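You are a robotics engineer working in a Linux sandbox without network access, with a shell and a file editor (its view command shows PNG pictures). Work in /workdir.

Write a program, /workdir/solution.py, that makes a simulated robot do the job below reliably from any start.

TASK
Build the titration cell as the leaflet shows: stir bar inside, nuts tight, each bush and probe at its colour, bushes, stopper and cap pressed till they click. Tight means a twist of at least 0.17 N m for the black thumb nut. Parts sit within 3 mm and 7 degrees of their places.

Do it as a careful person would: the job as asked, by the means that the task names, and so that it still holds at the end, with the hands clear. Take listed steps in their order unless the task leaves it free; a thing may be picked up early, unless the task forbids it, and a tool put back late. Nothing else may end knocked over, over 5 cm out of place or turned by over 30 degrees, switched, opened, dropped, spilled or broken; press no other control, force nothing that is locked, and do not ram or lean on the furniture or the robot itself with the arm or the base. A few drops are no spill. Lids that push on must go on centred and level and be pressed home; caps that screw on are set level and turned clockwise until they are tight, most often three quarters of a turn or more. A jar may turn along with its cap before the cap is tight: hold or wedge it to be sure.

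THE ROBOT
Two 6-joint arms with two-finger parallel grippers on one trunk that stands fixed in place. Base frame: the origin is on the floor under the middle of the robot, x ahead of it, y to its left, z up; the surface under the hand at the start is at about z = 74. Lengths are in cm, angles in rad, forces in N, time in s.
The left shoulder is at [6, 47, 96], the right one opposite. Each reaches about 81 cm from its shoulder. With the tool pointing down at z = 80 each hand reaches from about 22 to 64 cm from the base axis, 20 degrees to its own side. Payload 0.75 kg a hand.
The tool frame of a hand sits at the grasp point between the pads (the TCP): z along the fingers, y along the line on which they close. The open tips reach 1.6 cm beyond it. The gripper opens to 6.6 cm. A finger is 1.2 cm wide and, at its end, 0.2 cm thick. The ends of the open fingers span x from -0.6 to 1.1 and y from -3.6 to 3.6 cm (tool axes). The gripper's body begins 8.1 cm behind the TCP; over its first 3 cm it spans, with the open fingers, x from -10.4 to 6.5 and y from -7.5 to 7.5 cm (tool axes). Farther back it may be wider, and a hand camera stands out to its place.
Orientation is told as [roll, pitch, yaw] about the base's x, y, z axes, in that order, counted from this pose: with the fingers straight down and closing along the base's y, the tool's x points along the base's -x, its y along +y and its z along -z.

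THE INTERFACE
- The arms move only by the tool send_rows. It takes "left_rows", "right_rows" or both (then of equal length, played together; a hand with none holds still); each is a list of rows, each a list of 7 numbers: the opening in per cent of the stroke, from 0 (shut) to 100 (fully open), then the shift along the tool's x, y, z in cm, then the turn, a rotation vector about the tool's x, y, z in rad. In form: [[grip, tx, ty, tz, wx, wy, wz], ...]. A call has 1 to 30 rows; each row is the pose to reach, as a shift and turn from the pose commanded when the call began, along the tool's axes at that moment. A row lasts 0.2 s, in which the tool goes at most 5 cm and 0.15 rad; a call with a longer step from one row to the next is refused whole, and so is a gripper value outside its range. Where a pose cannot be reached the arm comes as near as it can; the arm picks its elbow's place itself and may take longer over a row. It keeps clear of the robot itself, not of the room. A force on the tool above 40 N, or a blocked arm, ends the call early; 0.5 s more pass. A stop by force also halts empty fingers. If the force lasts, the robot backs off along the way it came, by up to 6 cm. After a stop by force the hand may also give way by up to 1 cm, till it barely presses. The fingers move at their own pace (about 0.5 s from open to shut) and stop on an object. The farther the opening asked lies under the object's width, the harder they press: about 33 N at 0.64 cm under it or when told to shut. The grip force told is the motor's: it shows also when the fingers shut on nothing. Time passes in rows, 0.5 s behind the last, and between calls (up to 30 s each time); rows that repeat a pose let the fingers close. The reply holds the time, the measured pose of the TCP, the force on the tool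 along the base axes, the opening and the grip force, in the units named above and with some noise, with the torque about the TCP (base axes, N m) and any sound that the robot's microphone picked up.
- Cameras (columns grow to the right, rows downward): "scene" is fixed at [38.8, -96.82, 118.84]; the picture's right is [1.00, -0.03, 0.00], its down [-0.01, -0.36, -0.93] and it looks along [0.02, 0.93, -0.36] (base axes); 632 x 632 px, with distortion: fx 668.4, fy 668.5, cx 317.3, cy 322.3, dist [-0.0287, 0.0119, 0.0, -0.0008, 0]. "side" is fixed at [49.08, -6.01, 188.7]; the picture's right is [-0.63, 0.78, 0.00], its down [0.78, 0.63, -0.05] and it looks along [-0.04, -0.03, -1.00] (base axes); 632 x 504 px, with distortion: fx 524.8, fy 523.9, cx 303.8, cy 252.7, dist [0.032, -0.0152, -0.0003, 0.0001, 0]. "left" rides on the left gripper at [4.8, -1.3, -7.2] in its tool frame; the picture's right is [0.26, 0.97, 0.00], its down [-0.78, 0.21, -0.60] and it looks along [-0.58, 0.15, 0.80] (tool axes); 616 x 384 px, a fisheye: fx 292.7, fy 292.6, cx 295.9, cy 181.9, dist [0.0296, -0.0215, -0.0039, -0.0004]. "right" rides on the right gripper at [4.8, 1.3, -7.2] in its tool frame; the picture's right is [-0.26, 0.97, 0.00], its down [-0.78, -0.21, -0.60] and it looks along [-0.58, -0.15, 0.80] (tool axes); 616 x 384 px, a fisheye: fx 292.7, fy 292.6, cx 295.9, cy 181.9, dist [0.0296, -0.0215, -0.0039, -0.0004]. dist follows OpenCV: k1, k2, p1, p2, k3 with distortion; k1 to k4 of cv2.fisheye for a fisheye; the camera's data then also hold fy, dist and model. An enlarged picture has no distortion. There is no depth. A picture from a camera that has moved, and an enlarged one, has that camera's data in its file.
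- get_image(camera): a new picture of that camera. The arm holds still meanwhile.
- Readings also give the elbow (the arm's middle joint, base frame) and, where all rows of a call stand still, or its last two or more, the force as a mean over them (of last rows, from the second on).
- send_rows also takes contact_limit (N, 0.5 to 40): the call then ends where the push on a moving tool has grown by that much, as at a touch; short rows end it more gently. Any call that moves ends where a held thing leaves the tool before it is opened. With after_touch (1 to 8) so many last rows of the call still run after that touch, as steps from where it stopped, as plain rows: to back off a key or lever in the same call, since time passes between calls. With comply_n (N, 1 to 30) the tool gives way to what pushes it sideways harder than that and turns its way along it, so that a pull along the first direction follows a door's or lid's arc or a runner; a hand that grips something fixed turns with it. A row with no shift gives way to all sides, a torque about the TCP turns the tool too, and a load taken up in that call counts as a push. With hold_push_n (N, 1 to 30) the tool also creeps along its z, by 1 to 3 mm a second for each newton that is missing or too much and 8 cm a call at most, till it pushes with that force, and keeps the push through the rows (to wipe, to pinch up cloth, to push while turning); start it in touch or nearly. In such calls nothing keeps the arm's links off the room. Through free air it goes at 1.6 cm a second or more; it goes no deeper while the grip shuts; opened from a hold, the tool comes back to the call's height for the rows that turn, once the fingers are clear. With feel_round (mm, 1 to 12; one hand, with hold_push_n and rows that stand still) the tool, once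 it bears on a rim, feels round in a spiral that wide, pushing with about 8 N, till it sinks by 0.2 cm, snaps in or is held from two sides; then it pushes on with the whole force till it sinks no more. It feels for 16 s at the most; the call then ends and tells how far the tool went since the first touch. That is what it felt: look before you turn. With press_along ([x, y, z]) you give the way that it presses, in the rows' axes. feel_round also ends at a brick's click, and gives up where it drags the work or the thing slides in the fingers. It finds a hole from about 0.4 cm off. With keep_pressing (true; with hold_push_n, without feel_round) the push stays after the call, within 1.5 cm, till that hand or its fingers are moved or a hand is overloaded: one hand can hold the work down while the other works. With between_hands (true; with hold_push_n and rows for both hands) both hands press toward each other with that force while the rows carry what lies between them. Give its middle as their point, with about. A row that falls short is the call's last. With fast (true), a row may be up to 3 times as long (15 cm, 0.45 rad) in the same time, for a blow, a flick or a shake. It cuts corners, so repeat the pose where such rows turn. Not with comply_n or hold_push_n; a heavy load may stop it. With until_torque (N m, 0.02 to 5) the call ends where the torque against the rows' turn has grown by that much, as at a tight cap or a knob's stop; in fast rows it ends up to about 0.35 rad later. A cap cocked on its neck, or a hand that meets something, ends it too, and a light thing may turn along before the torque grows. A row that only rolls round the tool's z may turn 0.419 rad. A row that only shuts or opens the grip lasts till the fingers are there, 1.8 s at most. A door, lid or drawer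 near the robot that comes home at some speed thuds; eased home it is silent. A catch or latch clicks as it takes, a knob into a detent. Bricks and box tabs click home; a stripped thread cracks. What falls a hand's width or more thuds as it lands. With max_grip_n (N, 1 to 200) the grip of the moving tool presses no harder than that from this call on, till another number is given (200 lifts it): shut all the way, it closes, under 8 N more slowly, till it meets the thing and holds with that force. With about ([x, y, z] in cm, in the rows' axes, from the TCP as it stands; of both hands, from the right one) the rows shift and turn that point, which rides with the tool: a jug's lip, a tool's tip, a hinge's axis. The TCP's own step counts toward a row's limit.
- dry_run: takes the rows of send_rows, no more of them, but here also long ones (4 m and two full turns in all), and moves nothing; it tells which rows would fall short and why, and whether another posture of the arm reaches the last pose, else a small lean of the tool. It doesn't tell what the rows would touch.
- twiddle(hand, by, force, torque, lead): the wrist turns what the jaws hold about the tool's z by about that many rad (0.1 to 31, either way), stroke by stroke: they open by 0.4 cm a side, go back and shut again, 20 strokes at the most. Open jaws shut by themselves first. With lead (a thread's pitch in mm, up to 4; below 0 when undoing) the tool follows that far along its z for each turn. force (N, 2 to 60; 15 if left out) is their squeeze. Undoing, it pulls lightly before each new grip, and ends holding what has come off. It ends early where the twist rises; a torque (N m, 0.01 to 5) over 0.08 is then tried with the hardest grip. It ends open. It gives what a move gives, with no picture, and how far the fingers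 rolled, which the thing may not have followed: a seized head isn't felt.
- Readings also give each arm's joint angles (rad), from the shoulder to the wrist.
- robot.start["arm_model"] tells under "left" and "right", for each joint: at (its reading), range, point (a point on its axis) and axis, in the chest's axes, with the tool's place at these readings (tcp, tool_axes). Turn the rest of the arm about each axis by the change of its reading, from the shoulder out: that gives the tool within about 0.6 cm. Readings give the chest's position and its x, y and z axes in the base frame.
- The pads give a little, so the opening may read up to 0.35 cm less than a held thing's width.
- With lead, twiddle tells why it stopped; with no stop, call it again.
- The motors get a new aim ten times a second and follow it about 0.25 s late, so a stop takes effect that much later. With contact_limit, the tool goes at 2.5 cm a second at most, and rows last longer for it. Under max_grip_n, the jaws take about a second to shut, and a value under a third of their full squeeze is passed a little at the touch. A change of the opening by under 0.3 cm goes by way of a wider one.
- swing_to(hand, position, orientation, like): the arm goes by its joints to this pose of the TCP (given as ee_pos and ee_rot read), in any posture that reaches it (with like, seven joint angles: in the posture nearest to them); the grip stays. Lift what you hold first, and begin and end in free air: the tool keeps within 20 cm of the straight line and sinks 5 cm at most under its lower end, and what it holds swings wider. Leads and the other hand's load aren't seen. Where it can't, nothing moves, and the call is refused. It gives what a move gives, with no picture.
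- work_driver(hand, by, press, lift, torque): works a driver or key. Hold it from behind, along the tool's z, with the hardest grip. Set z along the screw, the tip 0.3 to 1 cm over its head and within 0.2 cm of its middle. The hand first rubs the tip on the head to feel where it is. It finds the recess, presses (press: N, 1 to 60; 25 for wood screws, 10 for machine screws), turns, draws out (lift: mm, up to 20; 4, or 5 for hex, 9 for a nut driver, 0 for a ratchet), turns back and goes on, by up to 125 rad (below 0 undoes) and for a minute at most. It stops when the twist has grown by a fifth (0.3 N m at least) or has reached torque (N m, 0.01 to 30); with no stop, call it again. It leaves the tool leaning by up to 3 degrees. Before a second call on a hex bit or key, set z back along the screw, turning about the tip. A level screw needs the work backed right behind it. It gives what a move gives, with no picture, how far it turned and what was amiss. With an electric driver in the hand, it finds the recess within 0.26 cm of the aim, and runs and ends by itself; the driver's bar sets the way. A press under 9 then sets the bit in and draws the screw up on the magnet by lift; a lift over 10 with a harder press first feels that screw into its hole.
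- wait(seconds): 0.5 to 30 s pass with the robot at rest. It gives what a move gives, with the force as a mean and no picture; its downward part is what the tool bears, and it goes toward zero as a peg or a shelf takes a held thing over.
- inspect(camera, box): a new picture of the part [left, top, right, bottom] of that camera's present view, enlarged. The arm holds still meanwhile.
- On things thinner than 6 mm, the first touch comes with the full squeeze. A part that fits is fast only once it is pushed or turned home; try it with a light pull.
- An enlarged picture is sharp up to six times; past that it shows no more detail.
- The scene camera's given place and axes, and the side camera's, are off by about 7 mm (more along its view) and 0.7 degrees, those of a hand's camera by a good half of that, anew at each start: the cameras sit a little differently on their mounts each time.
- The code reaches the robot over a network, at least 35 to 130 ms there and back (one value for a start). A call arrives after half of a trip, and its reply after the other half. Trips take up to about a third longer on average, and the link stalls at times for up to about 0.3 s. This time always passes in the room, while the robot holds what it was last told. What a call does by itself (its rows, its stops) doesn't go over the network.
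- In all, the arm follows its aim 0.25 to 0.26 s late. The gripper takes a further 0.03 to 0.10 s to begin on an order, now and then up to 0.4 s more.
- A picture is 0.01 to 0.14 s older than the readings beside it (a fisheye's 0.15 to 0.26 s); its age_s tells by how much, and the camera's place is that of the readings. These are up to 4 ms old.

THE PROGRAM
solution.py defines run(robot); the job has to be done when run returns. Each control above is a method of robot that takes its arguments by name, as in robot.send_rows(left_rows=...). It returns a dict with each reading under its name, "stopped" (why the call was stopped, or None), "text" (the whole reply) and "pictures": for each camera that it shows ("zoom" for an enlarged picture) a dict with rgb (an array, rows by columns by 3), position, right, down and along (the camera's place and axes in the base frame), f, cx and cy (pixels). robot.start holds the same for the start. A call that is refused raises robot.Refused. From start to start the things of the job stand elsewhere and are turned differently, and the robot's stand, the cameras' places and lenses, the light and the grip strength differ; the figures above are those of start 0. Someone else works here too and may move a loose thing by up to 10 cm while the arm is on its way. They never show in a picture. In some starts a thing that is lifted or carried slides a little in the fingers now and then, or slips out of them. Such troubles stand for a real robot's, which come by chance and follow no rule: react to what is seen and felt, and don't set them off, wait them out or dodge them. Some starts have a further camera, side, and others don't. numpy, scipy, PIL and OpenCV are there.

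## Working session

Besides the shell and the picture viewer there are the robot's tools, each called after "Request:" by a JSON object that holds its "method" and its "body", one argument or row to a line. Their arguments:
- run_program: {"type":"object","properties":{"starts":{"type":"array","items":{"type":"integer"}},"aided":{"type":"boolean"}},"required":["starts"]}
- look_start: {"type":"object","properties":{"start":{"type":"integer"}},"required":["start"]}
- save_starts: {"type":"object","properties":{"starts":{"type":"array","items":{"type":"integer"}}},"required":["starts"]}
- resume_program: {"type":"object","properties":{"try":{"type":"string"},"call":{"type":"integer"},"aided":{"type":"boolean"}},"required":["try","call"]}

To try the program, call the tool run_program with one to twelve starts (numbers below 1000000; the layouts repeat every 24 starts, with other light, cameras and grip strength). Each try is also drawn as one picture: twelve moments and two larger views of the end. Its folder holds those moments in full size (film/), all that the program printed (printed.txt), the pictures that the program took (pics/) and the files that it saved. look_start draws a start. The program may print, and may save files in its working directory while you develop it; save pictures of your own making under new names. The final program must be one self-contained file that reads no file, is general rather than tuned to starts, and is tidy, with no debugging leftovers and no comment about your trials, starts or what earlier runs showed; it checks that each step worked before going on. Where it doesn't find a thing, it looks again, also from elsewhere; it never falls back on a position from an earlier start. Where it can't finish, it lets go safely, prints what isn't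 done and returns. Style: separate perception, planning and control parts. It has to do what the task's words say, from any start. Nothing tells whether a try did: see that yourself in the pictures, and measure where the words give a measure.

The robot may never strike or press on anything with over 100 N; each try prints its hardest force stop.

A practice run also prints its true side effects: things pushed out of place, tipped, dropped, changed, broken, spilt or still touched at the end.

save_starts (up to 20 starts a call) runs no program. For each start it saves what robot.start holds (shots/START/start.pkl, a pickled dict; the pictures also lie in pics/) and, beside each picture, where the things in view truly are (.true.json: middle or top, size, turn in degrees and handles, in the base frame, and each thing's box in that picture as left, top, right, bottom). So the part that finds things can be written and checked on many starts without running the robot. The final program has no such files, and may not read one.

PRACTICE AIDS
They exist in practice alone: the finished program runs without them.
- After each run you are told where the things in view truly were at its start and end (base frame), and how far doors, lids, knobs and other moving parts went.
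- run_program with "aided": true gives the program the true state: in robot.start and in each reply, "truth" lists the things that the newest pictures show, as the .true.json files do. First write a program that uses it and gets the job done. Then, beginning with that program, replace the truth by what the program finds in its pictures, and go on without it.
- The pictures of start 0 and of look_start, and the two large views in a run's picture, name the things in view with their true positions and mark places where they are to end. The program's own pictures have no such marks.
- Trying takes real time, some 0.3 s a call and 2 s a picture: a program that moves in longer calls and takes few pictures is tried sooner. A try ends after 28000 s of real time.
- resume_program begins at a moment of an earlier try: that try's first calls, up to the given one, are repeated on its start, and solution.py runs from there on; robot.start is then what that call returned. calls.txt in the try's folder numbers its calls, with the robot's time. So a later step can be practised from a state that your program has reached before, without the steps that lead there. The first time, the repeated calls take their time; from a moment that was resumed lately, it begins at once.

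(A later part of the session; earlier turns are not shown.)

```bash
cd /workdir; sed -n 1,420p src/h_job.py
```

```text
# ======================================================================================
# The job
# ======================================================================================

ATTEMPTS = 10
MOVES = 12                  # how many carries and looks one attempt at a part may take
STANDOFF = 2.5              # how far the fingers rise off a part that they have fitted
SEARCH_RADIUS = 0.12        # how far round its aim a part is tried that keeps missing its seat
# Forces in N, downward and outward. A firm press through a probe can pop its bush; light ones
# click it in again.
TOUCH = (0.5, 0)
LIGHT_PRESSES = [TOUCH, (3, 0), (0.5, -2), (3, 0), (0.5, 2), (3, 0)]
FIRM_PRESSES = [TOUCH, (3, 0), (6, 0), *LIGHT_PRESSES, (10, 0), *LIGHT_PRESSES]
FURTHER_ROUNDS = [LIGHT_PRESSES, FIRM_PRESSES] * 2 + [LIGHT_PRESSES] * 4
LIGHT_GRIP, FIRM_GRIP = 6.0, 28.0       # N; the fingers slip on a nut before its thread strips
TIGHT, AMPLY_TIGHT = 0.21, 0.28         # N m, with room for the error of the reading
FIRM_STROKES = 9
NEARLY_DOWN = 0.04
TURNING_PLAY = 1.0


class Job:
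    """Builds the cell, part by part."""

    def __init__(self, robot):
        self.link = Link(robot)
        self.arms = self.link.arms
        self.world = World()
        self.sight = Sight(self.link, self.arms, self.world)
        self.planner = Planner(self.arms, self.world)
        self.latches_due = 0    # the count of latches once the part at hand is fast
        self.undone = {part.name: "is not in place" for part in self.world.parts}

    def run(self):
        try:
            self.persist(self.explore)
            self.assemble()
        except Trouble as trouble:
            print(f"Giving up: {trouble}")
        self.withdraw()
        for name, fault in self.undone.items():
            print(f"Not done: the {name} {fault}")

    def assemble(self):
        for step in self.world.steps:
            parts = self.planner.in_order(step)
            for part in parts:
                self.install(part)
            if parts[0].kind is NUT:
                self.clamp(*parts)

    def install(self, part):
        self.latches_due = self.link.latches + part.kind.clicks
        self.persist(self.fit, part)
        if part.kind is NUT:
            self.undone[part.name] = "is not tight"
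        elif self.link.latches < self.latches_due:
            self.undone[part.name] = "was not heard to click"
        else:
            del self.undone[part.name]
        debug("snap", self, part.name)

    def persist(self, action, *arguments):
        """Does an action, and takes it up again from where things stand after each trouble."""
        patience = ATTEMPTS
        while True:
            try:
                return action(*arguments)
            except Trouble as trouble:
                debug("say", "TROUBLE", trouble)
                self.take_stock()
                patience -= ATTEMPTS / 2 if isinstance(trouble, Loss) else 1
                if patience <= 0:
                    raise

    def take_stock(self):
        """Lets things come to rest, and notes what the hands have lost."""
        self.link("wait", seconds=1.5)
        for arm in self.arms:
            if arm.load and not arm.holds(arm.load):
                arm.load.lose(arm.tool(PAD))
                arm.load = None
            elif not arm.load and arm.opening == 0.0:
                arm.open_to(arm.width + RELEASE_PLAY)

    def withdraw(self):
        """Puts back what a hand still holds, and takes both hands clear."""
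        for arm in self.arms:
            try:
                if arm.load:
                    self.set_down(arm, arm.load.leg.start.pose, arm.load.leg.start.rise)
                if self.world.cell.pose:
                    self.stand_by(arm)
            except Trouble as trouble:
                print(f"The {arm.side} hand is not clear: {trouble}")

    # Getting about

    def cross(self, arm, goal, move=Arm.swing):
        """Takes an arm, over all that stands in its way, to a posture; False if it finds no way."""
        if arm.is_stretched:
            arm.flex()
        for rise, over in self.planner.swings(arm, goal):
            if np.abs(rise - arm.q).max() > 0.01:
                arm.track(arm.linkage.straight_way(arm.q, rise))
            if move(arm, over):
                arm.track(arm.linkage.straight_way(arm.q, goal))
                return True
        return False

    def travel(self, arm, goal):
        """Takes an arm to a posture in free air; if need be, the other one makes way."""
        if not (self.cross(arm, goal)
                or self.cross(arm.other, self.planner.aside(arm.other)) and self.cross(arm, goal)
                or self.cross(arm, goal, Arm.steer)):
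            raise Trouble(f"the {arm.side} arm finds no way")

    def is_watching(self, arm):
        return np.linalg.norm(arm.tool.p - arm.linkage.tool(self.planner.watching(arm)).p) < 2.0

    def stand_by(self, arm):
        if not self.is_watching(arm):
            self.travel(arm, self.planner.watching(arm))

    def reach(self, arm, tool):
        """Takes an arm to a tool pose, once the other one looks on."""
        self.stand_by(arm.other)
        twist = np.abs(arm.tool.twist_to(tool))
        if arm.is_adrift or max(twist[:2]) > 1.5 or max(twist[3:]) > 0.2:
            self.travel(arm, arm.linkage.solve(tool.p, tool.R))
        elif twist[2] > 1.0:
            arm.glide(arm.tool.raised(tool.p[2] - arm.tool.p[2]))

    # Looking

    def look_from(self, arm, postures):
        views = []
        for posture in postures:
            self.travel(arm, posture)
            if arm.opening < STROKE:
                arm.open_to(STROKE)
            views.append(self.sight.take(arm))
        return views

    def explore(self):
        """Finds the cell, calibrates both arms on it, and finds the parts."""
        self.find_cell()
        views = []
        for arm in self.arms:
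            self.stand_by(arm.other)
            own = self.look_from(arm, self.planner.tour(arm))
            self.sight.calibration.learn(arm, own)
            if self.sight.calibration.count(arm) < 3:
                raise Trouble(f"the {arm.side} hand's camera does not show the cell")
            views += own
        debug("explored", self, views)
        self.sight.survey([placed(view) for view in views])
        debug("snap", self, "survey")
        for part in self.world.parts:
            if part.pose is None:
                self.find(part)

    def find_cell(self):
        if self.sight.find_cell(self.sight.take_scene(), 0.012):
            return
        for arm in self.arms:
            if self.sight.find_cell(self.look_from(arm, [self.planner.overview(arm)])[0], 0.05):
                return
        raise Loss("the cell is nowhere to be seen")

    def find(self, part):
        """Looks for a part near where it last was, and then all over the table."""
        found = []
        for place in self.planner.haunts(part):
            arm = min(self.arms, key=lambda arm: flat_distance(arm.linkage.shoulder, place))
            self.stand_by(arm.other)
            views = self.look_from(arm, self.planner.round_trip(arm, place))
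            debug("finding", self, part, views, place)
            if part.host.pose and flat_distance(place, part.home.p) < 4.0:
                part.pose = self.sight.in_seat(part, views)
                if part.pose:
                    part.leg = self.planner.in_place(part) or part.leg
                    return
            found += self.sight.around(part, views, place)
            if any(match.likelihood > CONVINCING for match in found):
                break
        part.pose = likeliest(found)
        if part.pose is None:
            raise Loss(f"the {part.name} is nowhere to be seen")

    def gauge(self, arm, part):
        if not self.is_watching(arm.other):
            self.cross(arm.other, self.planner.watching(arm.other))
        if not self.sight.gauge(arm, part):
            if arm.load is not part:
                part.doubt()
            raise Trouble(f"the {part.name} does not show at its seat")

    # Carrying

    def fit(self, part):
        """Brings a part to its own place, by way of other places if it has to."""
        for _ in range(MOVES):
            if any(arm.load for arm in self.arms):
                self.deliver(part.leg)
            elif part.pose is None:
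                self.find(part)
            elif not part.is_started:
                self.pick(part)
            elif part.kind is BAR or self.secure(part.leg):
                part.fitted = True
                return
        raise Trouble(f"the {part.name} gets no nearer to its place")

    def pick(self, part):
        leg = self.approach(part)
        if np.linalg.norm(leg.start.pose.twist_to(part.pose)[3:]) > 0.15:
            leg = self.approach(part)
        part.tried.append(leg.pick)
        self.grasp(leg.arm, part, leg.hold)
        part.tried.pop()
        leg.arm.glide(leg.arm.tool.raised(leg.start.rise))

    def approach(self, part):
        """Plans a part's way, takes a hand over it and looks at it closely; gives the first leg."""
        legs = self.planner.route(part)
        if not legs:
            part.doubt()
            raise Trouble(f"there is no way to bring the {part.name} to its place")
        leg = part.leg = legs[0]
        debug("say", "leg", part.name, [(l.arm.side, round(np.degrees(np.pi - l.pick.tilt)), round(l.cost, 1)) for l in legs])
        self.reach(leg.arm, leg.pick.raised(HOVER))
        leg.arm.open_to(leg.opening)
        if not self.sight.spot(leg.arm, part):
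            part.tried.append(leg.pick)
            part.doubt()
            raise Trouble(f"the {part.name} is not where it was")
        return leg

    def grasp(self, arm, part, hold):
        """Comes down on a part from over it, and takes it in a given hold."""
        tool = part.pose @ hold.inverse()
        arm.glide(tool.raised(max(arm.tool.p[2] - tool.p[2] - 1.0, 1.0)), tool)
        arm.settle(tool, PAD, spread((0.13, 0.13, 0.15), 0.03))
        arm.shut()
        debug("grip", arm.width, hold.twist_to(arm.tool.inverse() @ part.pose))
        if not arm.holds(part):
            part.doubt()
            raise Trouble(f"the fingers missed the {part.name}")
        hold = arm.tool.inverse() @ part.pose
        arm.load, arm.hold = part, hold.shifted(-hold(part.kind.mark) * [0, 1, 0])

    def release(self, arm, rise):
        """Lets go of the load without pulling at it, and rises."""
        part = arm.load
        arm.press(arm.q, *TOUCH)
        part.pose, arm.load = arm.tool @ arm.hold, None
        arm.open_to(part.kind.width + RELEASE_PLAY)
        arm.glide(arm.tool.raised(rise))

    def set_down(self, arm, pose, rise, sink=0.2):
        part, tool = arm.load, pose @ arm.hold.inverse()
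        self.reach(arm, tool.raised(rise))
        arm.glide(tool.raised(-sink), pace=1.0)
        self.release(arm, rise)
        part.pose = pose

    def deliver(self, leg):
        """Takes the load to the end of a leg, and lets go of it there."""
        arm, part = leg.arm, leg.arm.load
        if not leg.end.is_last:
            self.set_down(arm, leg.goal, leg.end.rise)
        elif part.kind is BAR:
            self.set_down(arm, leg.goal, leg.end.rise, sink=0.0)
            part.lose(part.home.p)
        else:
            self.reach(arm, (leg.goal @ arm.hold.inverse()).raised(leg.end.rise))
            self.gauge(arm, part)
            self.enter(arm)
            self.push_home(arm, FIRM_PRESSES)

    # Fitting

    def secure(self, leg):
        """Checks a part in its seat, and presses it anew till it is seen and heard to be home."""
        arm, part = leg.arm, leg.end.part
        self.reach(arm, (part.pose @ leg.hold.inverse()).raised(STANDOFF))
        for presses in [*FURTHER_ROUNDS, None]:
            self.gauge(arm, part)
            debug("say", "  at", part.home_for(part.pose).twist_to(part.pose)[:5], part.is_down, self.link.latches - self.latches_due)
            if part.is_down and (self.link.latches >= self.latches_due or not presses):
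                part.pose = part.pose if part.host is self.world.cell else part.home_for(part.pose)
                return True
            if not part.is_started:
                return False
            if presses:
                presses = presses if part.is_down else FIRM_PRESSES
                arm.open_to(part.kind.width + RELEASE_PLAY)
                self.grasp(arm, part, leg.hold)
                self.push_home(arm, presses)
        raise Trouble(f"the {part.name} does not go home")

    def enter(self, arm):
        """Starts the load into its seat; the shoulder alone takes it over the last of the way."""
        part, kind = arm.load, arm.load.kind
        if part.misses > 1:
            arm.hold = arm.hold @ Pose(rot_z(2.4 * part.misses) @ [SEARCH_RADIUS, 0, 0])
        tip = arm.hold.p
        mouth = arm.line_to(arm.over_seat(kind.entry), 9.0)[-1]
        lift = np.eye(6)[1] / arm.linkage.jacobian(mouth, arm.linkage.tool(mouth)(tip))[2, 1]
        poise = arm.bias @ arm.linkage.tool(mouth + 0.4 * lift)
        arm.glide(poise)
        spin = 0.008 if kind is LID else 0.1
        arm.settle(poise, tip, spread((0.06, 0.06, 0.25), (0.02, 0.02, spin)), 6)
        down = arm.q - lift * (arm.height - kind.entry + 0.2)
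        arm.track([(arm.q + down) / 2, down])
        debug("enter", self, arm)
        for depth in (0.8, 1.4):
            arm.glide(arm.over_seat(kind.entry - depth), pace=0.3)
            debug("enter", self, arm)
            if arm.height < kind.entry - 0.35:
                return
        part.misses += 1
        raise Trouble(f"the {part.name} does not go into its seat")

    def push_home(self, arm, presses):
        """Takes the load down its seat in stages, presses it till it is home, and lets go."""
        part, kind = arm.load, arm.load.kind
        for height in np.arange(kind.thread + 0.1, arm.height - 0.3, 1.6)[::-1]:
            arm.glide(arm.over_seat(height), pace=0.5)
            debug("enter", self, arm)
            if arm.height > height + 1.0:
                arm.glide(arm.over_seat(arm.height), pace=0.5)
                self.gauge(arm, part)
                if not part.is_started:
                    raise Trouble(f"the {part.name} has missed its seat")
                break
        else:
            seated = arm.line_to(arm.over_seat(kind.thread), 9.0)[-1]
            for force, outward in presses:
                arm.press(seated, force, outward)
                debug("enter", self, arm)
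                if self.link.latches >= self.latches_due and (
                        kind.clicks or arm.height < kind.thread + 0.1 or force > 5):
                    break
        self.release(arm, STANDOFF)
        height = np.clip(part.height_of(part.pose), 0.0, kind.entry - 0.2)
        part.pose = part.home_for(part.pose).raised(height)

    # Screwing

    def clamp(self, first, second):
        """Tightens both nuts; the second is run down beforehand, so that the lid stays level."""
        self.persist(self.run_down, second, NEARLY_DOWN)
        for nut in (first, second):
            self.persist(self.tighten, nut)
            del self.undone[nut.name]
            debug("snap", self, nut.name)

    def tighten(self, nut):
        """Runs a nut down its thread, wrenches it tight and checks that it is down."""
        arm, tools = self.run_down(nut, -NEARLY_DOWN)
        twist = self.wrench(arm, nut, tools[:len(tools) // 2 + 4][-8:])
        arm.glide(arm.tool.raised(STANDOFF))
        self.gauge(arm, nut)
        if twist < TIGHT or nut.height_of(nut.pose) > NUT.thread / 2:
            raise Trouble(f"the {nut.name} is not tight")
        nut.pose = nut.home

    def run_down(self, nut, end):
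        """Turns a nut down to a height on its thread, with a light grip that slips once it is snug.

        Gives the arm that did it, and its tool poses of a stroke.
        """
        if not nut.fitted:
            self.fit(nut)
        arm, tools = self.planner.stroke(nut)
        self.reach(arm, tools[0].raised(STANDOFF + NUT.thread))
        arm.open_to(NUT.width + TURNING_PLAY)
        self.gauge(arm, nut)
        if not nut.is_down:
            nut.fitted = False
            raise Trouble(f"the {nut.name} is not on its thread")
        height, nut.pose = max(nut.height_of(nut.pose), 0.0), nut.home
        debug("say", "  height", round(height, 2))
        arm.glide(tools[0].raised(height + 0.8))
        arm.settle(tools[0].raised(height), PAD, spread(0.15, 0.03))
        heights = np.arange(height, end, -THREAD_PITCH * STROKE_STEP / (2 * np.pi))
        for k in range(0, len(heights), len(tools) - 1):
            stroke = [tool.raised(max(heights[k], 0.0)) for tool in tools[:len(heights) - k + 1]]
            arm.settle(stroke[0], PAD, spread(0.3, 0.05))
            self.take_nut(arm, nut, LIGHT_GRIP)
            arm.glide(*stroke[1:])
            arm.open_to(NUT.width + TURNING_PLAY)
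            arm.glide(*stroke[-2::-1])
        return arm, tools

    def wrench(self, arm, nut, tools):
        """Turns a snug nut on in small steps; gives the twist that at least three of them have met.

        What the joints' friction shows as twist is first read in the same steps with open fingers.
        """
        def twist_at(tool):
            arm.glide(tool)
            return arm.torque[2]

        (lead, start, *steps), twists = tools, [0.0] * 3
        arm.glide(lead, start)
        friction = np.maximum([twist_at(tool) for tool in steps], 0.0)
        debug("say", "  friction", arm.side, friction)
        for _ in range(FIRM_STROKES):
            arm.glide(lead, start)
            self.take_nut(arm, nut, FIRM_GRIP)
            for tool, idle in zip(steps, friction):
                debug("twist", self, arm, nut, idle, tool is steps[0])
                twists = heapq.nlargest(3, [*twists, twist_at(tool) - idle])
                if min(twists) > AMPLY_TIGHT:
                    break
            debug("twist", self, arm, nut, idle, False)
            arm.open_to(NUT.width + TURNING_PLAY)
```

Request:
{"method": "run_program", "body": {
  "starts": [252,253,254,255,256,257,258,259,260,261,262,263],
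  "aided": false
}}

```text
start 252: the program ran to its end; ended at 1342 s after 807 calls; force stops 0; side effects: none; picture: runs/038_start252/film.png
truly, at the start (base frame, cm): long stir bar middle [38.3, 19.4, 74.5], turned 76.0 degrees; cell lid middle [59.7, 28.4, 75.5], turned -97.0 degrees; blue electrode middle [66.0, -22.9, 79.8], turned -97.0 degrees; yellow temperature probe middle [61.3, -19.8, 79.4], turned -97.0 degrees; red dosing tip middle [60.8, -24.8, 79.6], turned -97.0 degrees; green gas frit middle [66.6, -17.9, 79.4], turned -97.0 degrees; orange drying tube middle [65.4, -27.9, 81.3], turned -97.0 degrees; black thumb nut middle [35.4, 24.5, 74.7], turned -22.0 degrees; black thumb nut middle [41.8, 10.7, 74.7], turned 125.0 degrees; blue port bush middle [33.6, 20.1, 75.1], turned -117.0 degrees; yellow port bush middle [47.3, 20.0, 75.1], turned -80.0 degrees; red port bush middle [39.3, -5.6, 75.1], turned -30.0 degrees; green port bush middle [54.7, -17.5, 75.1], turned -10.0 degrees; orange port bush middle [53.5, 14.9, 75.1], turned -163.0 degrees; orange drying tube cap middle [49.7, -17.4, 74.6], turned -10.0 degrees; purple stopper middle [37.0, 3.0, 75.5], turned 86.0 degrees
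truly, at the end (base frame, cm): long stir bar middle [53.4, -0.3, 78.3], turned -46.0 degrees; cell lid middle [53.1, -0.1, 85.5], turned -90.0 degrees; blue electrode middle [56.4, -0.1, 85.2], turned -61.0 degrees; yellow temperature probe middle [54.1, -3.2, 84.8], turned -65.0 degrees; red dosing tip middle [50.3, -2.0, 85.0], turned -54.0 degrees; green gas frit middle [50.4, 1.8, 84.8], turned -61.0 degrees; orange drying tube middle [54.1, 3.0, 86.7], turned -50.0 degrees; black thumb nut middle [54.4, -7.8, 85.8], turned -12.0 degrees; black thumb nut middle [54.4, 7.8, 85.7], turned 25.0 degrees; blue port bush middle [56.4, -0.1, 85.1], turned -86.0 degrees; yellow port bush middle [54.1, -3.2, 85.1], turned -110.0 degrees; red port bush middle [50.4, -2.0, 85.1], turned -43.0 degrees; green port bush middle [50.4, 1.9, 85.1], turned 20.0 degrees; orange port bush middle [54.1, 3.1, 85.1], turned 153.0 degrees; orange drying tube cap middle [54.1, 3.1, 90.3], turned -5.0 degrees; purple stopper middle [53.1, -0.1, 87.1], turned 74.0 degrees

start 253: the program ran to its end; ended at 1343 s after 803 calls; force stops 0; side effects: none; picture: runs/038_start253/film.png
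truly, at the start (base frame, cm): long stir bar middle [36.0, 5.3, 74.5], turned -80.0 degrees; cell lid middle [56.8, 20.3, 75.5], turned -92.0 degrees; blue electrode middle [56.2, -20.5, 79.8], turned -116.0 degrees; yellow temperature probe middle [52.8, -16.1, 79.4], turned -116.0 degrees; red dosing tip middle [50.6, -20.6, 79.6], turned -116.0 degrees; green gas frit middle [58.4, -16.1, 79.4], turned -116.0 degrees; orange drying tube middle [54.0, -25.0, 81.3], turned -116.0 degrees; black thumb nut middle [28.1, 25.7, 74.7], turned -17.0 degrees; black thumb nut middle [34.4, 16.7, 74.7], turned -52.0 degrees; blue port bush middle [39.2, 30.4, 75.1], turned 146.0 degrees; yellow port bush middle [27.7, 10.2, 75.1], turned -114.0 degrees; red port bush middle [35.8, -8.5, 75.1], turned 8.0 degrees; green port bush middle [36.8, -23.6, 75.1], turned -6.0 degrees; orange port bush middle [45.6, 19.9, 75.1], turned 62.0 degrees; orange drying tube cap middle [41.2, -31.5, 74.6], turned -34.0 degrees; purple stopper middle [27.2, -11.7, 75.5], turned 44.0 degrees
truly, at the end (base frame, cm): long stir bar middle [48.3, 0.5, 78.3], turned -132.0 degrees; cell lid middle [48.0, -0.1, 85.5], turned -90.0 degrees; blue electrode middle [51.3, -0.1, 85.2], turned -103.0 degrees; yellow temperature probe middle [49.0, -3.2, 84.8], turned -106.0 degrees; red dosing tip middle [45.3, -2.0, 85.0], turned -91.0 degrees; green gas frit middle [45.4, 1.9, 84.8], turned -98.0 degrees; orange drying tube middle [49.1, 3.1, 86.7], turned -115.0 degrees; black thumb nut middle [49.4, -7.8, 85.7], turned -63.0 degrees; black thumb nut middle [49.4, 7.8, 85.7], turned -111.0 degrees; blue port bush middle [51.3, -0.1, 85.1], turned 147.0 degrees; yellow port bush middle [49.0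, -3.2, 85.1], turned -158.0 degrees; red port bush middle [45.3, -2.0, 85.1], turned 9.0 degrees; green port bush middle [45.3, 1.9, 85.1], turned -20.0 degrees; orange port bush middle [49.0, 3.1, 85.1], turned 32.0 degrees; orange drying tube cap middle [49.1, 3.1, 90.3], turned -17.0 degrees; purple stopper middle [48.0, -0.1, 87.1], turned 103.0 degrees

start 254: the program ran to its end; ended at 1435 s after 944 calls; force stops 0; side effects: none; picture: runs/038_start254/film.png
truly, at the start (base frame, cm): long stir bar middle [36.8, -14.2, 74.5], turned -117.0 degrees; cell lid middle [57.8, 11.0, 75.5], turned 88.0 degrees; blue electrode middle [58.2, -30.8, 79.8], turned -126.0 degrees; yellow temperature probe middle [55.6, -25.9, 79.4], turned -126.0 degrees; red dosing tip middle [52.7, -29.9, 79.6], turned -126.0 degrees; green gas frit middle [61.1, -26.8, 79.4], turned -126.0 degrees; orange drying tube middle [55.3, -34.9, 81.3], turned -126.0 degrees; black thumb nut middle [34.2, 11.0, 74.7], turned 138.0 degrees; black thumb nut middle [40.6, 5.4, 74.7], turned -147.0 degrees; blue port bush middle [41.7, 14.4, 75.1], turned -63.0 degrees; yellow port bush middle [35.7, -0.1, 75.1], turned -90.0 degrees; red port bush middle [42.0, -16.2, 75.1], turned -117.0 degrees; green port bush middle [35.5, -38.8, 75.1], turned -160.0 degrees; orange port bush middle [37.8, -8.8, 75.1], turned 36.0 degrees; orange drying tube cap middle [37.6, -48.8, 74.6], turned -130.0 degrees; purple stopper middle [33.4, -34.8, 75.5], turned -161.0 degrees
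truly, at the end (base frame, cm): long stir bar middle [53.4, -9.8, 78.3], turned -142.0 degrees; cell lid middle [53.0, -9.9, 85.5], turned -90.0 degrees; blue electrode middle [56.3, -9.9, 85.2], turned -105.0 degrees; yellow temperature probe middle [54.0, -13.1, 84.8], turned -114.0 degrees; red dosing tip middle [50.4, -11.8, 85.0], turned -86.0 degrees; green gas frit middle [50.3, -8.0, 84.8], turned -108.0 degrees; orange drying tube middle [54.0, -6.8, 86.7], turned -98.0 degrees; black thumb nut middle [54.4, -17.8, 85.7], turned 100.0 degrees; black thumb nut middle [54.4, -2.2, 85.7], turned 151.0 degrees; blue port bush middle [56.3, -9.9, 85.1], turned -109.0 degrees; yellow port bush middle [54.0, -13.0, 85.1], turned -89.0 degrees; red port bush middle [50.3, -11.8, 85.1], turned -116.0 degrees; green port bush middle [50.3, -8.0, 85.1], turned -160.0 degrees; orange port bush middle [54.0, -6.8, 85.1], turned 6.0 degrees; orange drying tube cap middle [54.0, -6.8, 90.3], turned -90.0 degrees; purple stopper middle [53.0, -9.9, 87.1], turned -146.0 degrees

start 255: the program ran to its end; ended at 1322 s after 800 calls; force stops 0; side effects: none; picture: runs/038_start255/film.png
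truly, at the start (base frame, cm): long stir bar middle [29.9, 24.1, 74.5], turned -106.0 degrees; cell lid middle [54.3, 36.6, 75.5], turned 107.0 degrees; blue electrode middle [59.3, -9.1, 79.8], turned -114.0 degrees; yellow temperature probe middle [55.7, -4.8, 79.4], turned -114.0 degrees; red dosing tip middle [53.7, -9.4, 79.6], turned -114.0 degrees; green gas frit middle [61.3, -4.5, 79.4], turned -114.0 degrees; orange drying tube middle [57.3, -13.7, 81.3], turned -114.0 degrees; black thumb nut middle [27.5, 40.1, 74.7], turned 49.0 degrees; black thumb nut middle [29.6, 32.7, 74.7], turned -34.0 degrees; blue port bush middle [50.6, 22.4, 75.1], turned -87.0 degrees; yellow port bush middle [37.9, 28.7, 75.1], turned 76.0 degrees; red port bush middle [46.3, -5.4, 75.1], turned -15.0 degrees; green port bush middle [54.2, -29.7, 75.1], turned 41.0 degrees; orange port bush middle [31.9, 12.3, 75.1], turned 23.0 degrees; orange drying tube cap middle [39.4, -19.8, 74.6], turned 74.0 degrees; purple stopper middle [36.4, -2.6, 75.5], turned -84.0 degrees
truly, at the end (base frame, cm): long stir bar middle [48.1, 9.6, 78.3], turned 139.0 degrees; cell lid middle [48.0, 9.9, 85.5], turned -89.0 degrees; blue electrode middle [51.3, 10.0, 85.2], turned -65.0 degrees; yellow temperature probe middle [49.1, 6.8, 84.8], turned -106.0 degrees; red dosing tip middle [45.3, 7.9, 85.0], turned -119.0 degrees; green gas frit middle [45.3, 11.9, 84.8], turned -114.0 degrees; orange drying tube middle [49.0, 13.1, 86.7], turned -97.0 degrees; black thumb nut middle [49.4, 17.8, 85.7], turned 4.0 degrees; black thumb nut middle [49.4, 2.2, 85.7], turned 39.0 degrees; blue port bush middle [51.3, 10.0, 85.1], turned -23.0 degrees; yellow port bush middle [49.0, 6.8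, 85.1], turned 47.0 degrees; red port bush middle [45.3, 8.0, 85.1], turned 15.0 degrees; green port bush middle [45.3, 11.9, 85.1], turned 71.0 degrees; orange port bush middle [49.0, 13.1, 85.1], turned 22.0 degrees; orange drying tube cap middle [49.0, 13.1, 90.3], turned 103.0 degrees; purple stopper middle [48.0, 9.9, 87.1], turned -70.0 degrees

start 256: the program ran to its end; ended at 1532 s after 965 calls; force stops 0; side effects: none; picture: runs/038_start256/film.png
truly, at the start (base frame, cm): long stir bar middle [38.0, 5.5, 74.5], turned -149.0 degrees; cell lid middle [58.0, 14.5, 75.5], turned -92.0 degrees; blue electrode middle [62.8, -30.6, 79.8], turned -104.0 degrees; yellow temperature probe middle [58.6, -27.0, 79.4], turned -104.0 degrees; red dosing tip middle [57.4, -31.8, 79.6], turned -104.0 degrees; green gas frit middle [64.0, -25.8, 79.4], turned -104.0 degrees; orange drying tube middle [61.6, -35.5, 81.3], turned -104.0 degrees; black thumb nut middle [47.6, 15.2, 74.7], turned 45.0 degrees; black thumb nut middle [33.8, 14.6, 74.7], turned -147.0 degrees; blue port bush middle [42.6, 11.6, 75.1], turned 66.0 degrees; yellow port bush middle [43.8, 20.5, 75.1], turned -169.0 degrees; red port bush middle [48.6, -29.1, 75.1], turned -5.0 degrees; green port bush middle [52.0, -41.1, 75.1], turned -171.0 degrees; orange port bush middle [57.0, 1.4, 75.1], turned 151.0 degrees; orange drying tube cap middle [39.1, -40.5, 74.6], turned 77.0 degrees; purple stopper middle [34.8, -9.4, 75.5], turned 7.0 degrees
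truly, at the end (base frame, cm): long stir bar middle [53.2, -10.0, 78.3], turned -142.0 degrees; cell lid middle [53.1, -9.9, 85.5], turned -90.0 degrees; blue electrode middle [56.3, -9.9, 85.2], turned -75.0 degrees; yellow temperature probe middle [54.1, -13.1, 84.8], turned -87.0 degrees; red dosing tip middle [50.3, -11.8, 85.0], turned -63.0 degrees; green gas frit middle [50.4, -7.9, 84.8], turned -80.0 degrees; orange drying tube middle [54.1, -6.8, 86.7], turned -112.0 degrees; black thumb nut middle [54.4, -2.2, 85.7], turned -95.0 degrees; black thumb nut middle [54.4, -17.8, 85.8], turned 125.0 degrees; blue port bush middle [56.4, -10.0, 85.1], turned 33.0 degrees; yellow port bush middle [54.1, -13.1, 85.1], turned 143.0 degrees; red port bush middle [50.4, -11.9, 85.1], turned 23.0 degrees; green port bush middle [50.4, -8.0, 85.1], turned -158.0 degrees; orange port bush middle [54.1, -6.8, 85.1], turned -110.0 degrees; orange drying tube cap middle [54.1, -6.8, 90.3], turned 70.0 degrees; purple stopper middle [53.1, -9.9, 87.1], turned 7.0 degrees

start 257: the program ran to its end; ended at 1412 s after 877 calls; force stops 0; side effects: none; picture: runs/038_start257/film.png
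truly, at the start (base frame, cm): long stir bar middle [38.8, -14.9, 74.5], turned 164.0 degrees; cell lid middle [56.1, 23.1, 75.5], turned 92.0 degrees; blue electrode middle [57.4, -23.5, 79.8], turned -59.0 degrees; yellow temperature probe middle [51.8, -23.9, 79.4], turned -59.0 degrees; red dosing tip middle [54.4, -28.2, 79.6], turned -59.0 degrees; green gas frit middle [54.9, -19.2, 79.4], turned -59.0 degrees; orange drying tube middle [60.0, -27.8, 81.3], turned -59.0 degrees; black thumb nut middle [33.3, 10.8, 74.7], turned 13.0 degrees; black thumb nut middle [32.2, 25.5, 74.7], turned -45.0 degrees; blue port bush middle [45.7, 23.0, 75.1], turned 7.0 degrees; yellow port bush middle [28.5, 10.0, 75.1], turned 153.0 degrees; red port bush middle [34.3, -13.7, 75.1], turned -92.0 degrees; green port bush middle [47.0, -37.8, 75.1], turned -107.0 degrees; orange port bush middle [39.3, 9.5, 75.1], turned -82.0 degrees; orange drying tube cap middle [37.8, -29.2, 74.6], turned 135.0 degrees; purple stopper middle [38.4, -33.7, 75.5], turned -10.0 degrees
truly, at the end (base frame, cm): long stir bar middle [48.2, -4.6, 78.3], turned 45.0 degrees; cell lid middle [48.0, -5.1, 85.5], turned -90.0 degrees; blue electrode middle [51.4, -5.0, 85.2], turned -42.0 degrees; yellow temperature probe middle [49.1, -8.2, 84.8], turned -41.0 degrees; red dosing tip middle [45.4, -7.0, 85.0], turned -50.0 degrees; green gas frit middle [45.4, -3.1, 84.8], turned -39.0 degrees; orange drying tube middle [49.0, -1.9, 86.7], turned -33.0 degrees; black thumb nut middle [49.4, 2.8, 85.7], turned -86.0 degrees; black thumb nut middle [49.4, -12.8, 85.8], turned -83.0 degrees; blue port bush middle [51.3, -5.1, 85.1], turned 7.0 degrees; yellow port bush middle [49.1,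 -8.2, 85.1], turned 132.0 degrees; red port bush middle [45.4, -7.0, 85.1], turned -106.0 degrees; green port bush middle [45.4, -3.1, 85.1], turned -123.0 degrees; orange port bush middle [49.1, -1.9, 85.1], turned -83.0 degrees; orange drying tube cap middle [49.0, -1.9, 90.3], turned 149.0 degrees; purple stopper middle [48.0, -5.1, 87.1], turned 20.0 degrees

start 258: the program ran to its end; ended at 1379 s after 857 calls; force stops 0; side effects: none; picture: runs/038_start258/film.png
truly, at the start (base frame, cm): long stir bar middle [29.5, -7.5, 74.5], turned -95.0 degrees; cell lid middle [52.7, 19.6, 75.5], turned 17.0 degrees; blue electrode middle [50.5, -37.9, 79.8], turned -109.0 degrees; yellow temperature probe middle [46.6, -33.9, 79.4], turned -109.0 degrees; red dosing tip middle [44.9, -38.7, 79.6], turned -109.0 degrees; green gas frit middle [52.1, -33.2, 79.4], turned -109.0 degrees; orange drying tube middle [48.8, -42.6, 81.3], turned -109.0 degrees; black thumb nut middle [26.0, 13.9, 74.7], turned 165.0 degrees; black thumb nut middle [29.4, 4.8, 74.7], turned 104.0 degrees; blue port bush middle [39.5, 19.6, 75.1], turned 163.0 degrees; yellow port bush middle [43.6, 2.9, 75.1], turned 7.0 degrees; red port bush middle [42.8, -23.4, 75.1], turned 98.0 degrees; green port bush middle [30.2, -38.6, 75.1], turned 110.0 degrees; orange port bush middle [29.1, -2.3, 75.1], turned -176.0 degrees; orange drying tube cap middle [28.0, -46.9, 74.6], turned 134.0 degrees; purple stopper middle [30.7, -34.0, 75.5], turned 121.0 degrees
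truly, at the end (base frame, cm): long stir bar middle [43.4, -9.8, 78.3], turned -146.0 degrees; cell lid middle [43.0, -10.0, 85.5], turned -90.0 degrees; blue electrode middle [46.3, -10.0, 85.2], turned -84.0 degrees; yellow temperature probe middle [44.0, -13.2, 84.8], turned -74.0 degrees; red dosing tip middle [40.3, -12.0, 85.0], turned -100.0 degrees; green gas frit middle [40.3, -8.1, 84.8], turned -69.0 degrees; orange drying tube middle [44.0, -6.9, 86.7], turned -60.0 degrees; black thumb nut middle [44.4, -17.8, 85.8], turned 88.0 degrees; black thumb nut middle [44.4, -2.2, 85.7], turned -89.0 degrees; blue port bush middle [46.3, -10.0, 85.1], turned 180.0 degrees; yellow port bush middle [44.0, -13.1, 85.1], turned 95.0 degrees; red port bush middle [40.4, -11.9, 85.1], turned 148.0 degrees; green port bush middle [40.4, -8.1, 85.1], turned 113.0 degrees; orange port bush middle [44.1, -6.9, 85.1], turned -145.0 degrees; orange drying tube cap middle [44.0, -6.8, 90.3], turned -59.0 degrees; purple stopper middle [43.0, -10.0, 87.1], turned 137.0 degrees

start 259: the program ran to its end; ended at 1310 s after 803 calls; force stops 0; side effects: none; picture: runs/038_start259/film.png
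truly, at the start (base frame, cm): long stir bar middle [31.2, -9.3, 74.5], turned -97.0 degrees; cell lid middle [59.1, 14.9, 75.5], turned -83.0 degrees; blue electrode middle [59.1, -29.8, 79.8], turned -87.0 degrees; yellow temperature probe middle [54.0, -27.5, 79.4], turned -87.0 degrees; red dosing tip middle [54.2, -32.5, 79.6], turned -87.0 degrees; green gas frit middle [58.9, -24.8, 79.4], turned -87.0 degrees; orange drying tube middle [59.4, -34.8, 81.3], turned -87.0 degrees; black thumb nut middle [35.4, 11.2, 74.7], turned 30.0 degrees; black thumb nut middle [34.0, -2.1, 74.7], turned 75.0 degrees; blue port bush middle [40.8, 12.7, 75.1], turned 89.0 degrees; yellow port bush middle [45.0, 11.2, 75.1], turned -119.0 degrees; red port bush middle [32.5, -13.8, 75.1], turned -162.0 degrees; green port bush middle [46.2, -26.3, 75.1], turned -18.0 degrees; orange port bush middle [40.0, 6.1, 75.1], turned 130.0 degrees; orange drying tube cap middle [38.9, -27.0, 74.6], turned 163.0 degrees; purple stopper middle [27.2, -22.9, 75.5], turned -159.0 degrees
truly, at the end (base frame, cm): long stir bar middle [48.2, -9.6, 78.3], turned -140.0 degrees; cell lid middle [47.9, -10.0, 85.5], turned -90.0 degrees; blue electrode middle [51.3, -10.0, 85.2], turned -72.0 degrees; yellow temperature probe middle [49.0, -13.1, 84.8], turned -60.0 degrees; red dosing tip middle [45.2, -11.9, 85.0], turned -65.0 degrees; green gas frit middle [45.3, -8.1, 84.8], turned -81.0 degrees; orange drying tube middle [49.0, -6.8, 86.7], turned -56.0 degrees; black thumb nut middle [49.4, -17.8, 85.7], turned -6.0 degrees; black thumb nut middle [49.4, -2.2, 85.7], turned -99.0 degrees; blue port bush middle [51.2, -10.0, 85.1], turned 60.0 degrees; yellow port bush middle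 [49.0, -13.1, 85.1], turned -60.0 degrees; red port bush middle [45.3, -11.9, 85.1], turned -142.0 degrees; green port bush middle [45.3, -8.0, 85.1], turned -34.0 degrees; orange port bush middle [49.0, -6.8, 85.1], turned 136.0 degrees; orange drying tube cap middle [49.0, -6.8, 90.3], turned -156.0 degrees; purple stopper middle [48.0, -10.0, 87.1], turned 143.0 degrees

start 260: the program ran to its end; ended at 1586 s after 1012 calls; force stops 0; side effects: none; picture: runs/038_start260/film.png
truly, at the start (base frame, cm): long stir bar middle [42.2, 1.4, 74.5], turned -66.0 degrees; cell lid middle [61.1, 18.5, 75.5], turned -90.0 degrees; blue electrode middle [57.4, -27.8, 79.8], turned -73.0 degrees; yellow temperature probe middle [51.9, -26.9, 79.4], turned -73.0 degrees; red dosing tip middle [53.4, -31.7, 79.6], turned -73.0 degrees; green gas frit middle [55.9, -23.0, 79.4], turned -73.0 degrees; orange drying tube middle [58.9, -32.6, 81.3], turned -73.0 degrees; black thumb nut middle [38.2, 24.2, 74.7], turned -157.0 degrees; black thumb nut middle [41.2, 16.5, 74.7], turned -132.0 degrees; blue port bush middle [34.2, 11.3, 75.1], turned -148.0 degrees; yellow port bush middle [52.7, 8.1, 75.1], turned 115.0 degrees; red port bush middle [40.1, -9.1, 75.1], turned -75.0 degrees; green port bush middle [44.6, -32.0, 75.1], turned 34.0 degrees; orange port bush middle [44.3, 9.1, 75.1], turned 135.0 degrees; orange drying tube cap middle [34.6, -27.6, 74.6], turned 13.0 degrees; purple stopper middle [31.9, -19.7, 75.5], turned 26.0 degrees
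truly, at the end (base frame, cm): long stir bar middle [53.1, -5.5, 78.3], turned -168.0 degrees; cell lid middle [53.0, -5.0, 85.5], turned -90.0 degrees; blue electrode middle [56.3, -5.0, 85.2], turned -47.0 degrees; yellow temperature probe middle [54.0, -8.1, 84.8], turned -56.0 degrees; red dosing tip middle [50.3, -6.9, 85.0], turned -41.0 degrees; green gas frit middle [50.2, -3.1, 84.8], turned -56.0 degrees; orange drying tube middle [53.9, -1.9, 86.7], turned -61.0 degrees; black thumb nut middle [54.4, -12.8, 85.8], turned 156.0 degrees; black thumb nut middle [54.4, 2.8, 85.7], turned 87.0 degrees; blue port bush middle [56.3, -5.0, 85.1], turned 169.0 degrees; yellow port bush middle [54.0, -8.1, 85.1], turned 100.0 degrees; red port bush middle [50.3, -6.9, 85.1], turned -74.0 degrees; green port bush middle [50.3, -3.1, 85.1], turned 35.0 degrees; orange port bush middle [54.0, -1.9, 85.1], turned 132.0 degrees; orange drying tube cap middle [53.9, -1.9, 90.3], turned 24.0 degrees; purple stopper middle [53.0, -5.0, 87.1], turned -3.0 degrees

start 261: the program ran to its end; ended at 1336 s after 789 calls; force stops 0; side effects: none; picture: runs/038_start261/film.png
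truly, at the start (base frame, cm): long stir bar middle [37.2, 15.0, 74.5], turned -174.0 degrees; cell lid middle [56.8, 22.6, 75.5], turned 69.0 degrees; blue electrode middle [54.7, -25.8, 79.8], turned -100.0 degrees; yellow temperature probe middle [50.3, -22.4, 79.4], turned -100.0 degrees; red dosing tip middle [49.3, -27.3, 79.6], turned -100.0 degrees; green gas frit middle [55.6, -20.8, 79.4], turned -100.0 degrees; orange drying tube middle [53.8, -30.7, 81.3], turned -100.0 degrees; black thumb nut middle [34.6, 28.2, 74.7], turned 12.0 degrees; black thumb nut middle [34.2, 21.3, 74.7], turned -50.0 degrees; blue port bush middle [45.5, 26.1, 75.1], turned -146.0 degrees; yellow port bush middle [40.4, 27.5, 75.1], turned 149.0 degrees; red port bush middle [34.7, -9.6, 75.1], turned 123.0 degrees; green port bush middle [30.7, -29.1, 75.1], turned 132.0 degrees; orange port bush middle [42.7, 19.7, 75.1], turned 113.0 degrees; orange drying tube cap middle [39.3, -20.7, 74.6], turned 135.0 degrees; purple stopper middle [34.8, -4.4, 75.5], turned -138.0 degrees
truly, at the end (base frame, cm): long stir bar middle [48.3, -0.4, 78.3], turned 132.0 degrees; cell lid middle [47.9, 0.0, 85.5], turned -90.0 degrees; blue electrode middle [51.3, 0.0, 85.2], turned -78.0 degrees; yellow temperature probe middle [48.9, -3.1, 84.8], turned -89.0 degrees; red dosing tip middle [45.3, -1.9, 85.0], turned -50.0 degrees; green gas frit middle [45.2, 1.9, 84.8], turned -67.0 degrees; orange drying tube middle [48.9, 3.1, 86.7], turned -47.0 degrees; black thumb nut middle [49.4, 7.8, 85.7], turned -99.0 degrees; black thumb nut middle [49.4, -7.8, 85.8], turned -34.0 degrees; blue port bush middle [51.2, 0.0, 85.1], turned -147.0 degrees; yellow port bush middle [48.9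, -3.1, 85.1], turned 132.0 degrees; red port bush middle [45.2, -1.9, 85.1], turned 166.0 degrees; green port bush middle [45.3, 2.0, 85.1], turned -19.0 degrees; orange port bush middle [48.9, 3.1, 85.1], turned 96.0 degrees; orange drying tube cap middle [48.9, 3.1, 90.3], turned 143.0 degrees; purple stopper middle [47.9, 0.0, 87.1], turned -136.0 degrees

start 262: the program ran to its end; ended at 1290 s after 823 calls; force stops 0; side effects: none; picture: runs/038_start262/film.png
truly, at the start (base frame, cm): long stir bar middle [35.3, 14.6, 74.5], turned -53.0 degrees; cell lid middle [57.0, 30.9, 75.5], turned -58.0 degrees; blue electrode middle [55.4, -23.8, 79.8], turned -72.0 degrees; yellow temperature probe middle [49.8, -23.0, 79.4], turned -72.0 degrees; red dosing tip middle [51.4, -27.7, 79.6], turned -72.0 degrees; green gas frit middle [53.8, -19.0, 79.4], turned -72.0 degrees; orange drying tube middle [56.9, -28.5, 81.3], turned -72.0 degrees; black thumb nut middle [35.8, 23.9, 74.7], turned 144.0 degrees; black thumb nut middle [31.7, 30.0, 74.7], turned 17.0 degrees; blue port bush middle [30.5, 17.9, 75.1], turned 160.0 degrees; yellow port bush middle [42.9, 24.7, 75.1], turned -61.0 degrees; red port bush middle [42.5, -13.4, 75.1], turned 44.0 degrees; green port bush middle [41.4, -19.8, 75.1], turned 95.0 degrees; orange port bush middle [33.2, 7.1, 75.1], turned -79.0 degrees; orange drying tube cap middle [40.7, -29.0, 74.6], turned -47.0 degrees; purple stopper middle [31.5, -10.8, 75.5], turned 163.0 degrees
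truly, at the end (base frame, cm): long stir bar middle [48.0, 0.0, 78.3], turned -132.0 degrees; cell lid middle [48.0, 0.0, 85.5], turned -90.0 degrees; blue electrode middle [51.4, 0.0, 85.2], turned -65.0 degrees; yellow temperature probe middle [49.0, -3.2, 84.8], turned -58.0 degrees; red dosing tip middle [45.3, -1.9, 85.0], turned -18.0 degrees; green gas frit middle [45.4, 1.9, 84.8], turned -47.0 degrees; orange drying tube middle [49.0, 3.2, 86.7], turned -39.0 degrees; black thumb nut middle [49.4, 7.8, 85.7], turned 46.0 degrees; black thumb nut middle [49.4, -7.8, 85.8], turned 33.0 degrees; blue port bush middle [51.3, 0.0, 85.1], turned -97.0 degrees; yellow port bush middle [49.0, -3.1, 85.1], turned -80.0 degrees; red port bush middle [45.3, -1.9, 85.1], turned 56.0 degrees; green port bush middle [45.3, 2.0, 85.1], turned 50.0 degrees; orange port bush middle [49.0, 3.2, 85.1], turned -151.0 degrees; orange drying tube cap middle [49.0, 3.2, 90.3], turned -30.0 degrees; purple stopper middle [48.0, 0.0, 87.1], turned -167.0 degrees

start 263: the program ran to its end; ended at 1247 s after 779 calls; force stops 0; side effects: none; picture: runs/038_start263/film.png
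truly, at the start (base frame, cm): long stir bar middle [28.2, 23.0, 74.5], turned 69.0 degrees; cell lid middle [49.6, 18.9, 75.5], turned 155.0 degrees; blue electrode middle [53.7, -22.6, 79.8], turned -65.0 degrees; yellow temperature probe middle [48.1, -22.5, 79.4], turned -65.0 degrees; red dosing tip middle [50.3, -27.0, 79.6], turned -65.0 degrees; green gas frit middle [51.6, -18.1, 79.4], turned -65.0 degrees; orange drying tube middle [55.9, -27.1, 81.3], turned -65.0 degrees; black thumb nut middle [23.7, 28.9, 74.7], turned 55.0 degrees; black thumb nut middle [34.7, 24.9, 74.7], turned 167.0 degrees; blue port bush middle [33.0, 33.2, 75.1], turned -131.0 degrees; yellow port bush middle [32.2, 11.1, 75.1], turned -148.0 degrees; red port bush middle [33.1, -7.9, 75.1], turned 128.0 degrees; green port bush middle [36.9, -18.6, 75.1], turned 163.0 degrees; orange port bush middle [26.1, 8.2, 75.1], turned 111.0 degrees; orange drying tube cap middle [25.0, -34.9, 74.6], turned 73.0 degrees; purple stopper middle [31.9, -12.3, 75.5], turned -140.0 degrees
truly, at the end (base frame, cm): long stir bar middle [43.2, -0.2, 78.3], turned -53.0 degrees; cell lid middle [43.0, 0.0, 85.5], turned -90.0 degrees; blue electrode middle [46.3, 0.0, 85.2], turned -50.0 degrees; yellow temperature probe middle [44.0, -3.1, 84.8], turned -51.0 degrees; red dosing tip middle [40.4, -1.9, 85.0], turned -17.0 degrees; green gas frit middle [40.4, 2.0, 84.8], turned -38.0 degrees; orange drying tube middle [44.1, 3.2, 86.7], turned -30.0 degrees; black thumb nut middle [44.4, -7.8, 85.7], turned 120.0 degrees; black thumb nut middle [44.4, 7.8, 85.7], turned 30.0 degrees; blue port bush middle [46.3, 0.0, 85.1], turned -132.0 degrees; yellow port bush middle [44.0, -3.2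, 85.1], turned -132.0 degrees; red port bush middle [40.3, -1.9, 85.1], turned 130.0 degrees; green port bush middle [40.3, 1.9, 85.1], turned 133.0 degrees; orange port bush middle [44.0, 3.1, 85.1], turned 54.0 degrees; orange drying tube cap middle [44.1, 3.2, 90.3], turned -11.0 degrees; purple stopper middle [43.0, 0.0, 87.1], turned -125.0 degrees
```

```bash
cd /workdir; for s in $(seq 252 263); do echo "== $s: $(wc -c < runs/038_start$s/printed.txt) bytes printed"; cat runs/038_start$s/printed.txt | head -5; done; ls runs/038_start260; cat t90.py
```

```text
== 252: 0 bytes printed
== 253: 0 bytes printed
== 254: 0 bytes printed
== 255: 0 bytes printed
== 256: 0 bytes printed
== 257: 0 bytes printed
== 258: 0 bytes printed
== 259: 0 bytes printed
== 260: 0 bytes printed
== 261: 0 bytes printed
== 262: 0 bytes printed
== 263: 0 bytes printed
calls.txt
film
film.png
pics
printed.txt
solution.py
# pictures round the troubles of clean runs: python3 t90.py RUN...
import sys,glob,numpy as np,cv2
from PIL import Image
from dev import sheet
ims=[];lab=[]
for run in sys.argv[1:]:
    calls=[l.split()[3] for l in open(f'runs/{run}/calls.txt')]
    P=[f for f in sorted(glob.glob(f'runs/{run}/pics/*.png')) if '/000_' not in f]
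    for n,c in enumerate(calls):
        if c=='wait':
            k=sum(x in('inspect','get_image') for x in calls[:n])
            nxt=[j for j in range(k,len(P)) if 'zoom' in P[j]][0]
            for j in (k-1,k,nxt):
                im=np.array(Image.open(P[j]).convert('RGB'))[::-1,::-1];ims.append(cv2.resize(im,None,fx=400/im.shape[1],fy=400/im.shape[1],interpolation=cv2.INTER_AREA));lab.append(f'{run[9:]} @{n+1} {P[j].split("/")[-1][:-4]}')
sheet(ims,'v/a.png',3,0.75,lab)
```

View /workdir/runs/038_start260/film.png

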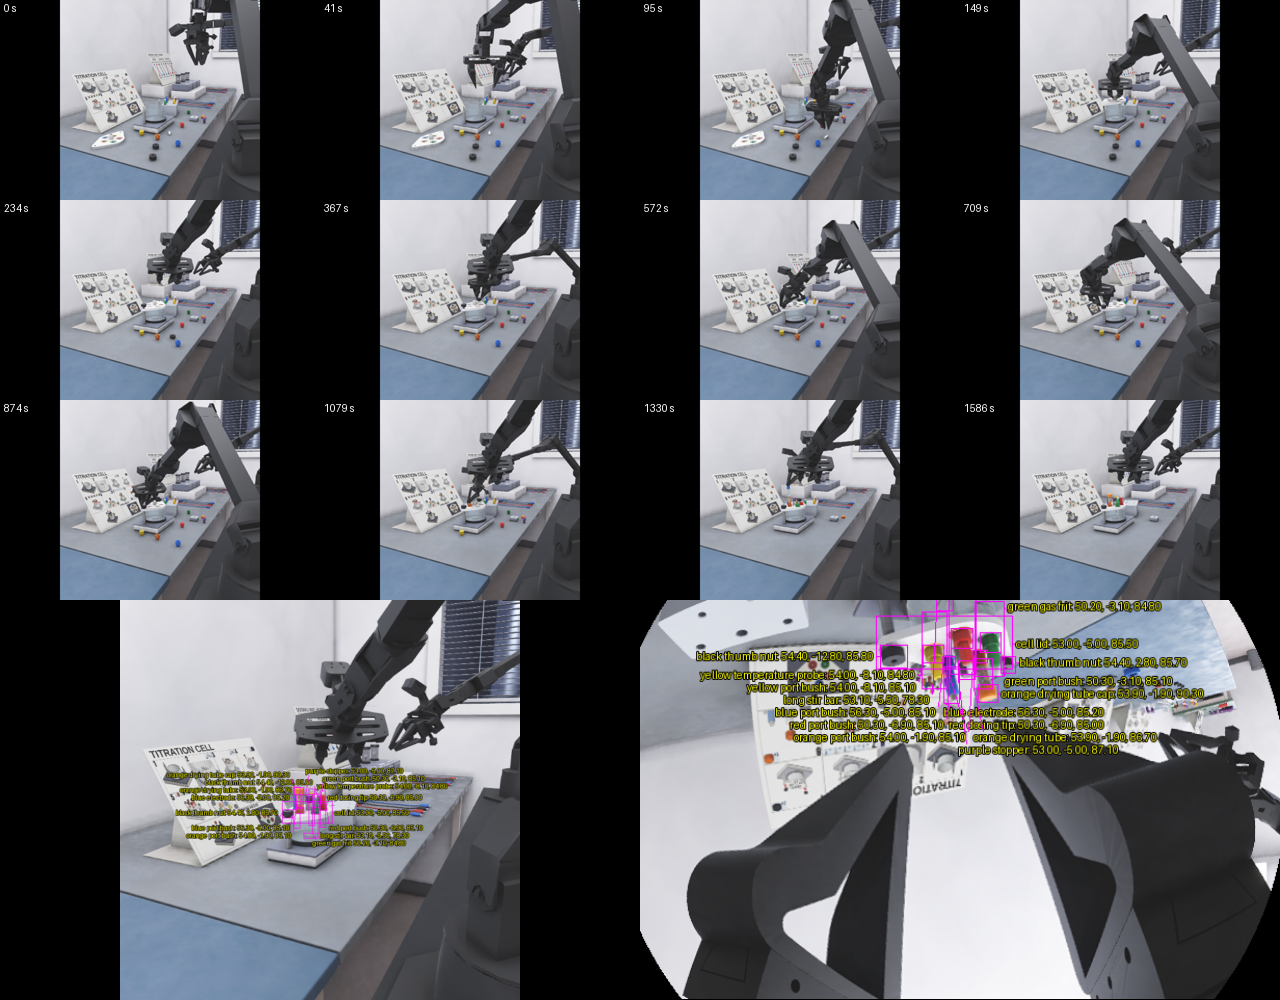

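```bash
cd /workdir; export OMP_NUM_THREADS=1; for s in $(seq 252 263); do echo "$s: waits at $(awk '$4=="wait"{printf "%s ",NR}' runs/038_start$s/calls.txt)"; done; head -3 runs/038_start260/calls.txt; cat t87.py
```

```text
252: waits at 
253: waits at 
254: waits at 153 
255: waits at 
256: waits at 
257: waits at 
258: waits at 611 
259: waits at 
260: waits at 914 
261: waits at 
262: waits at 449 
263: waits at 
1 0.2 s get_image
2 6.9 s swing_to
3 7.9 s send_rows
import pickle,sys,numpy as np
np.set_printoptions(precision=2,suppress=True,linewidth=220)
L=pickle.load(open(f'runs/{sys.argv[1]}/log.pkl','rb'))
a,b=int(sys.argv[2]),int(sys.argv[3]);k=0
for e in L:
    if a<=e['n']<=b:
        if 'refused' in e: k+=1; continue
        if k: print('   refused x',k);k=0
        r=e['r'];kw=e['kw']
        side='left' if ('left_rows' in kw or kw.get('hand')=='left') else 'right' if ('right_rows' in kw or kw.get('hand')=='right') else None
        if side: print(e['n'],e['name'],side,e['where'][-4:-1],np.array(r[side+'_ee_pos']),np.delete(r[side+'_joint angles'],2),r[side+'_gripper_width'],r.get('stopped') or '')
        else: print(e['n'],e['name'],e['where'][-4:-1])
```

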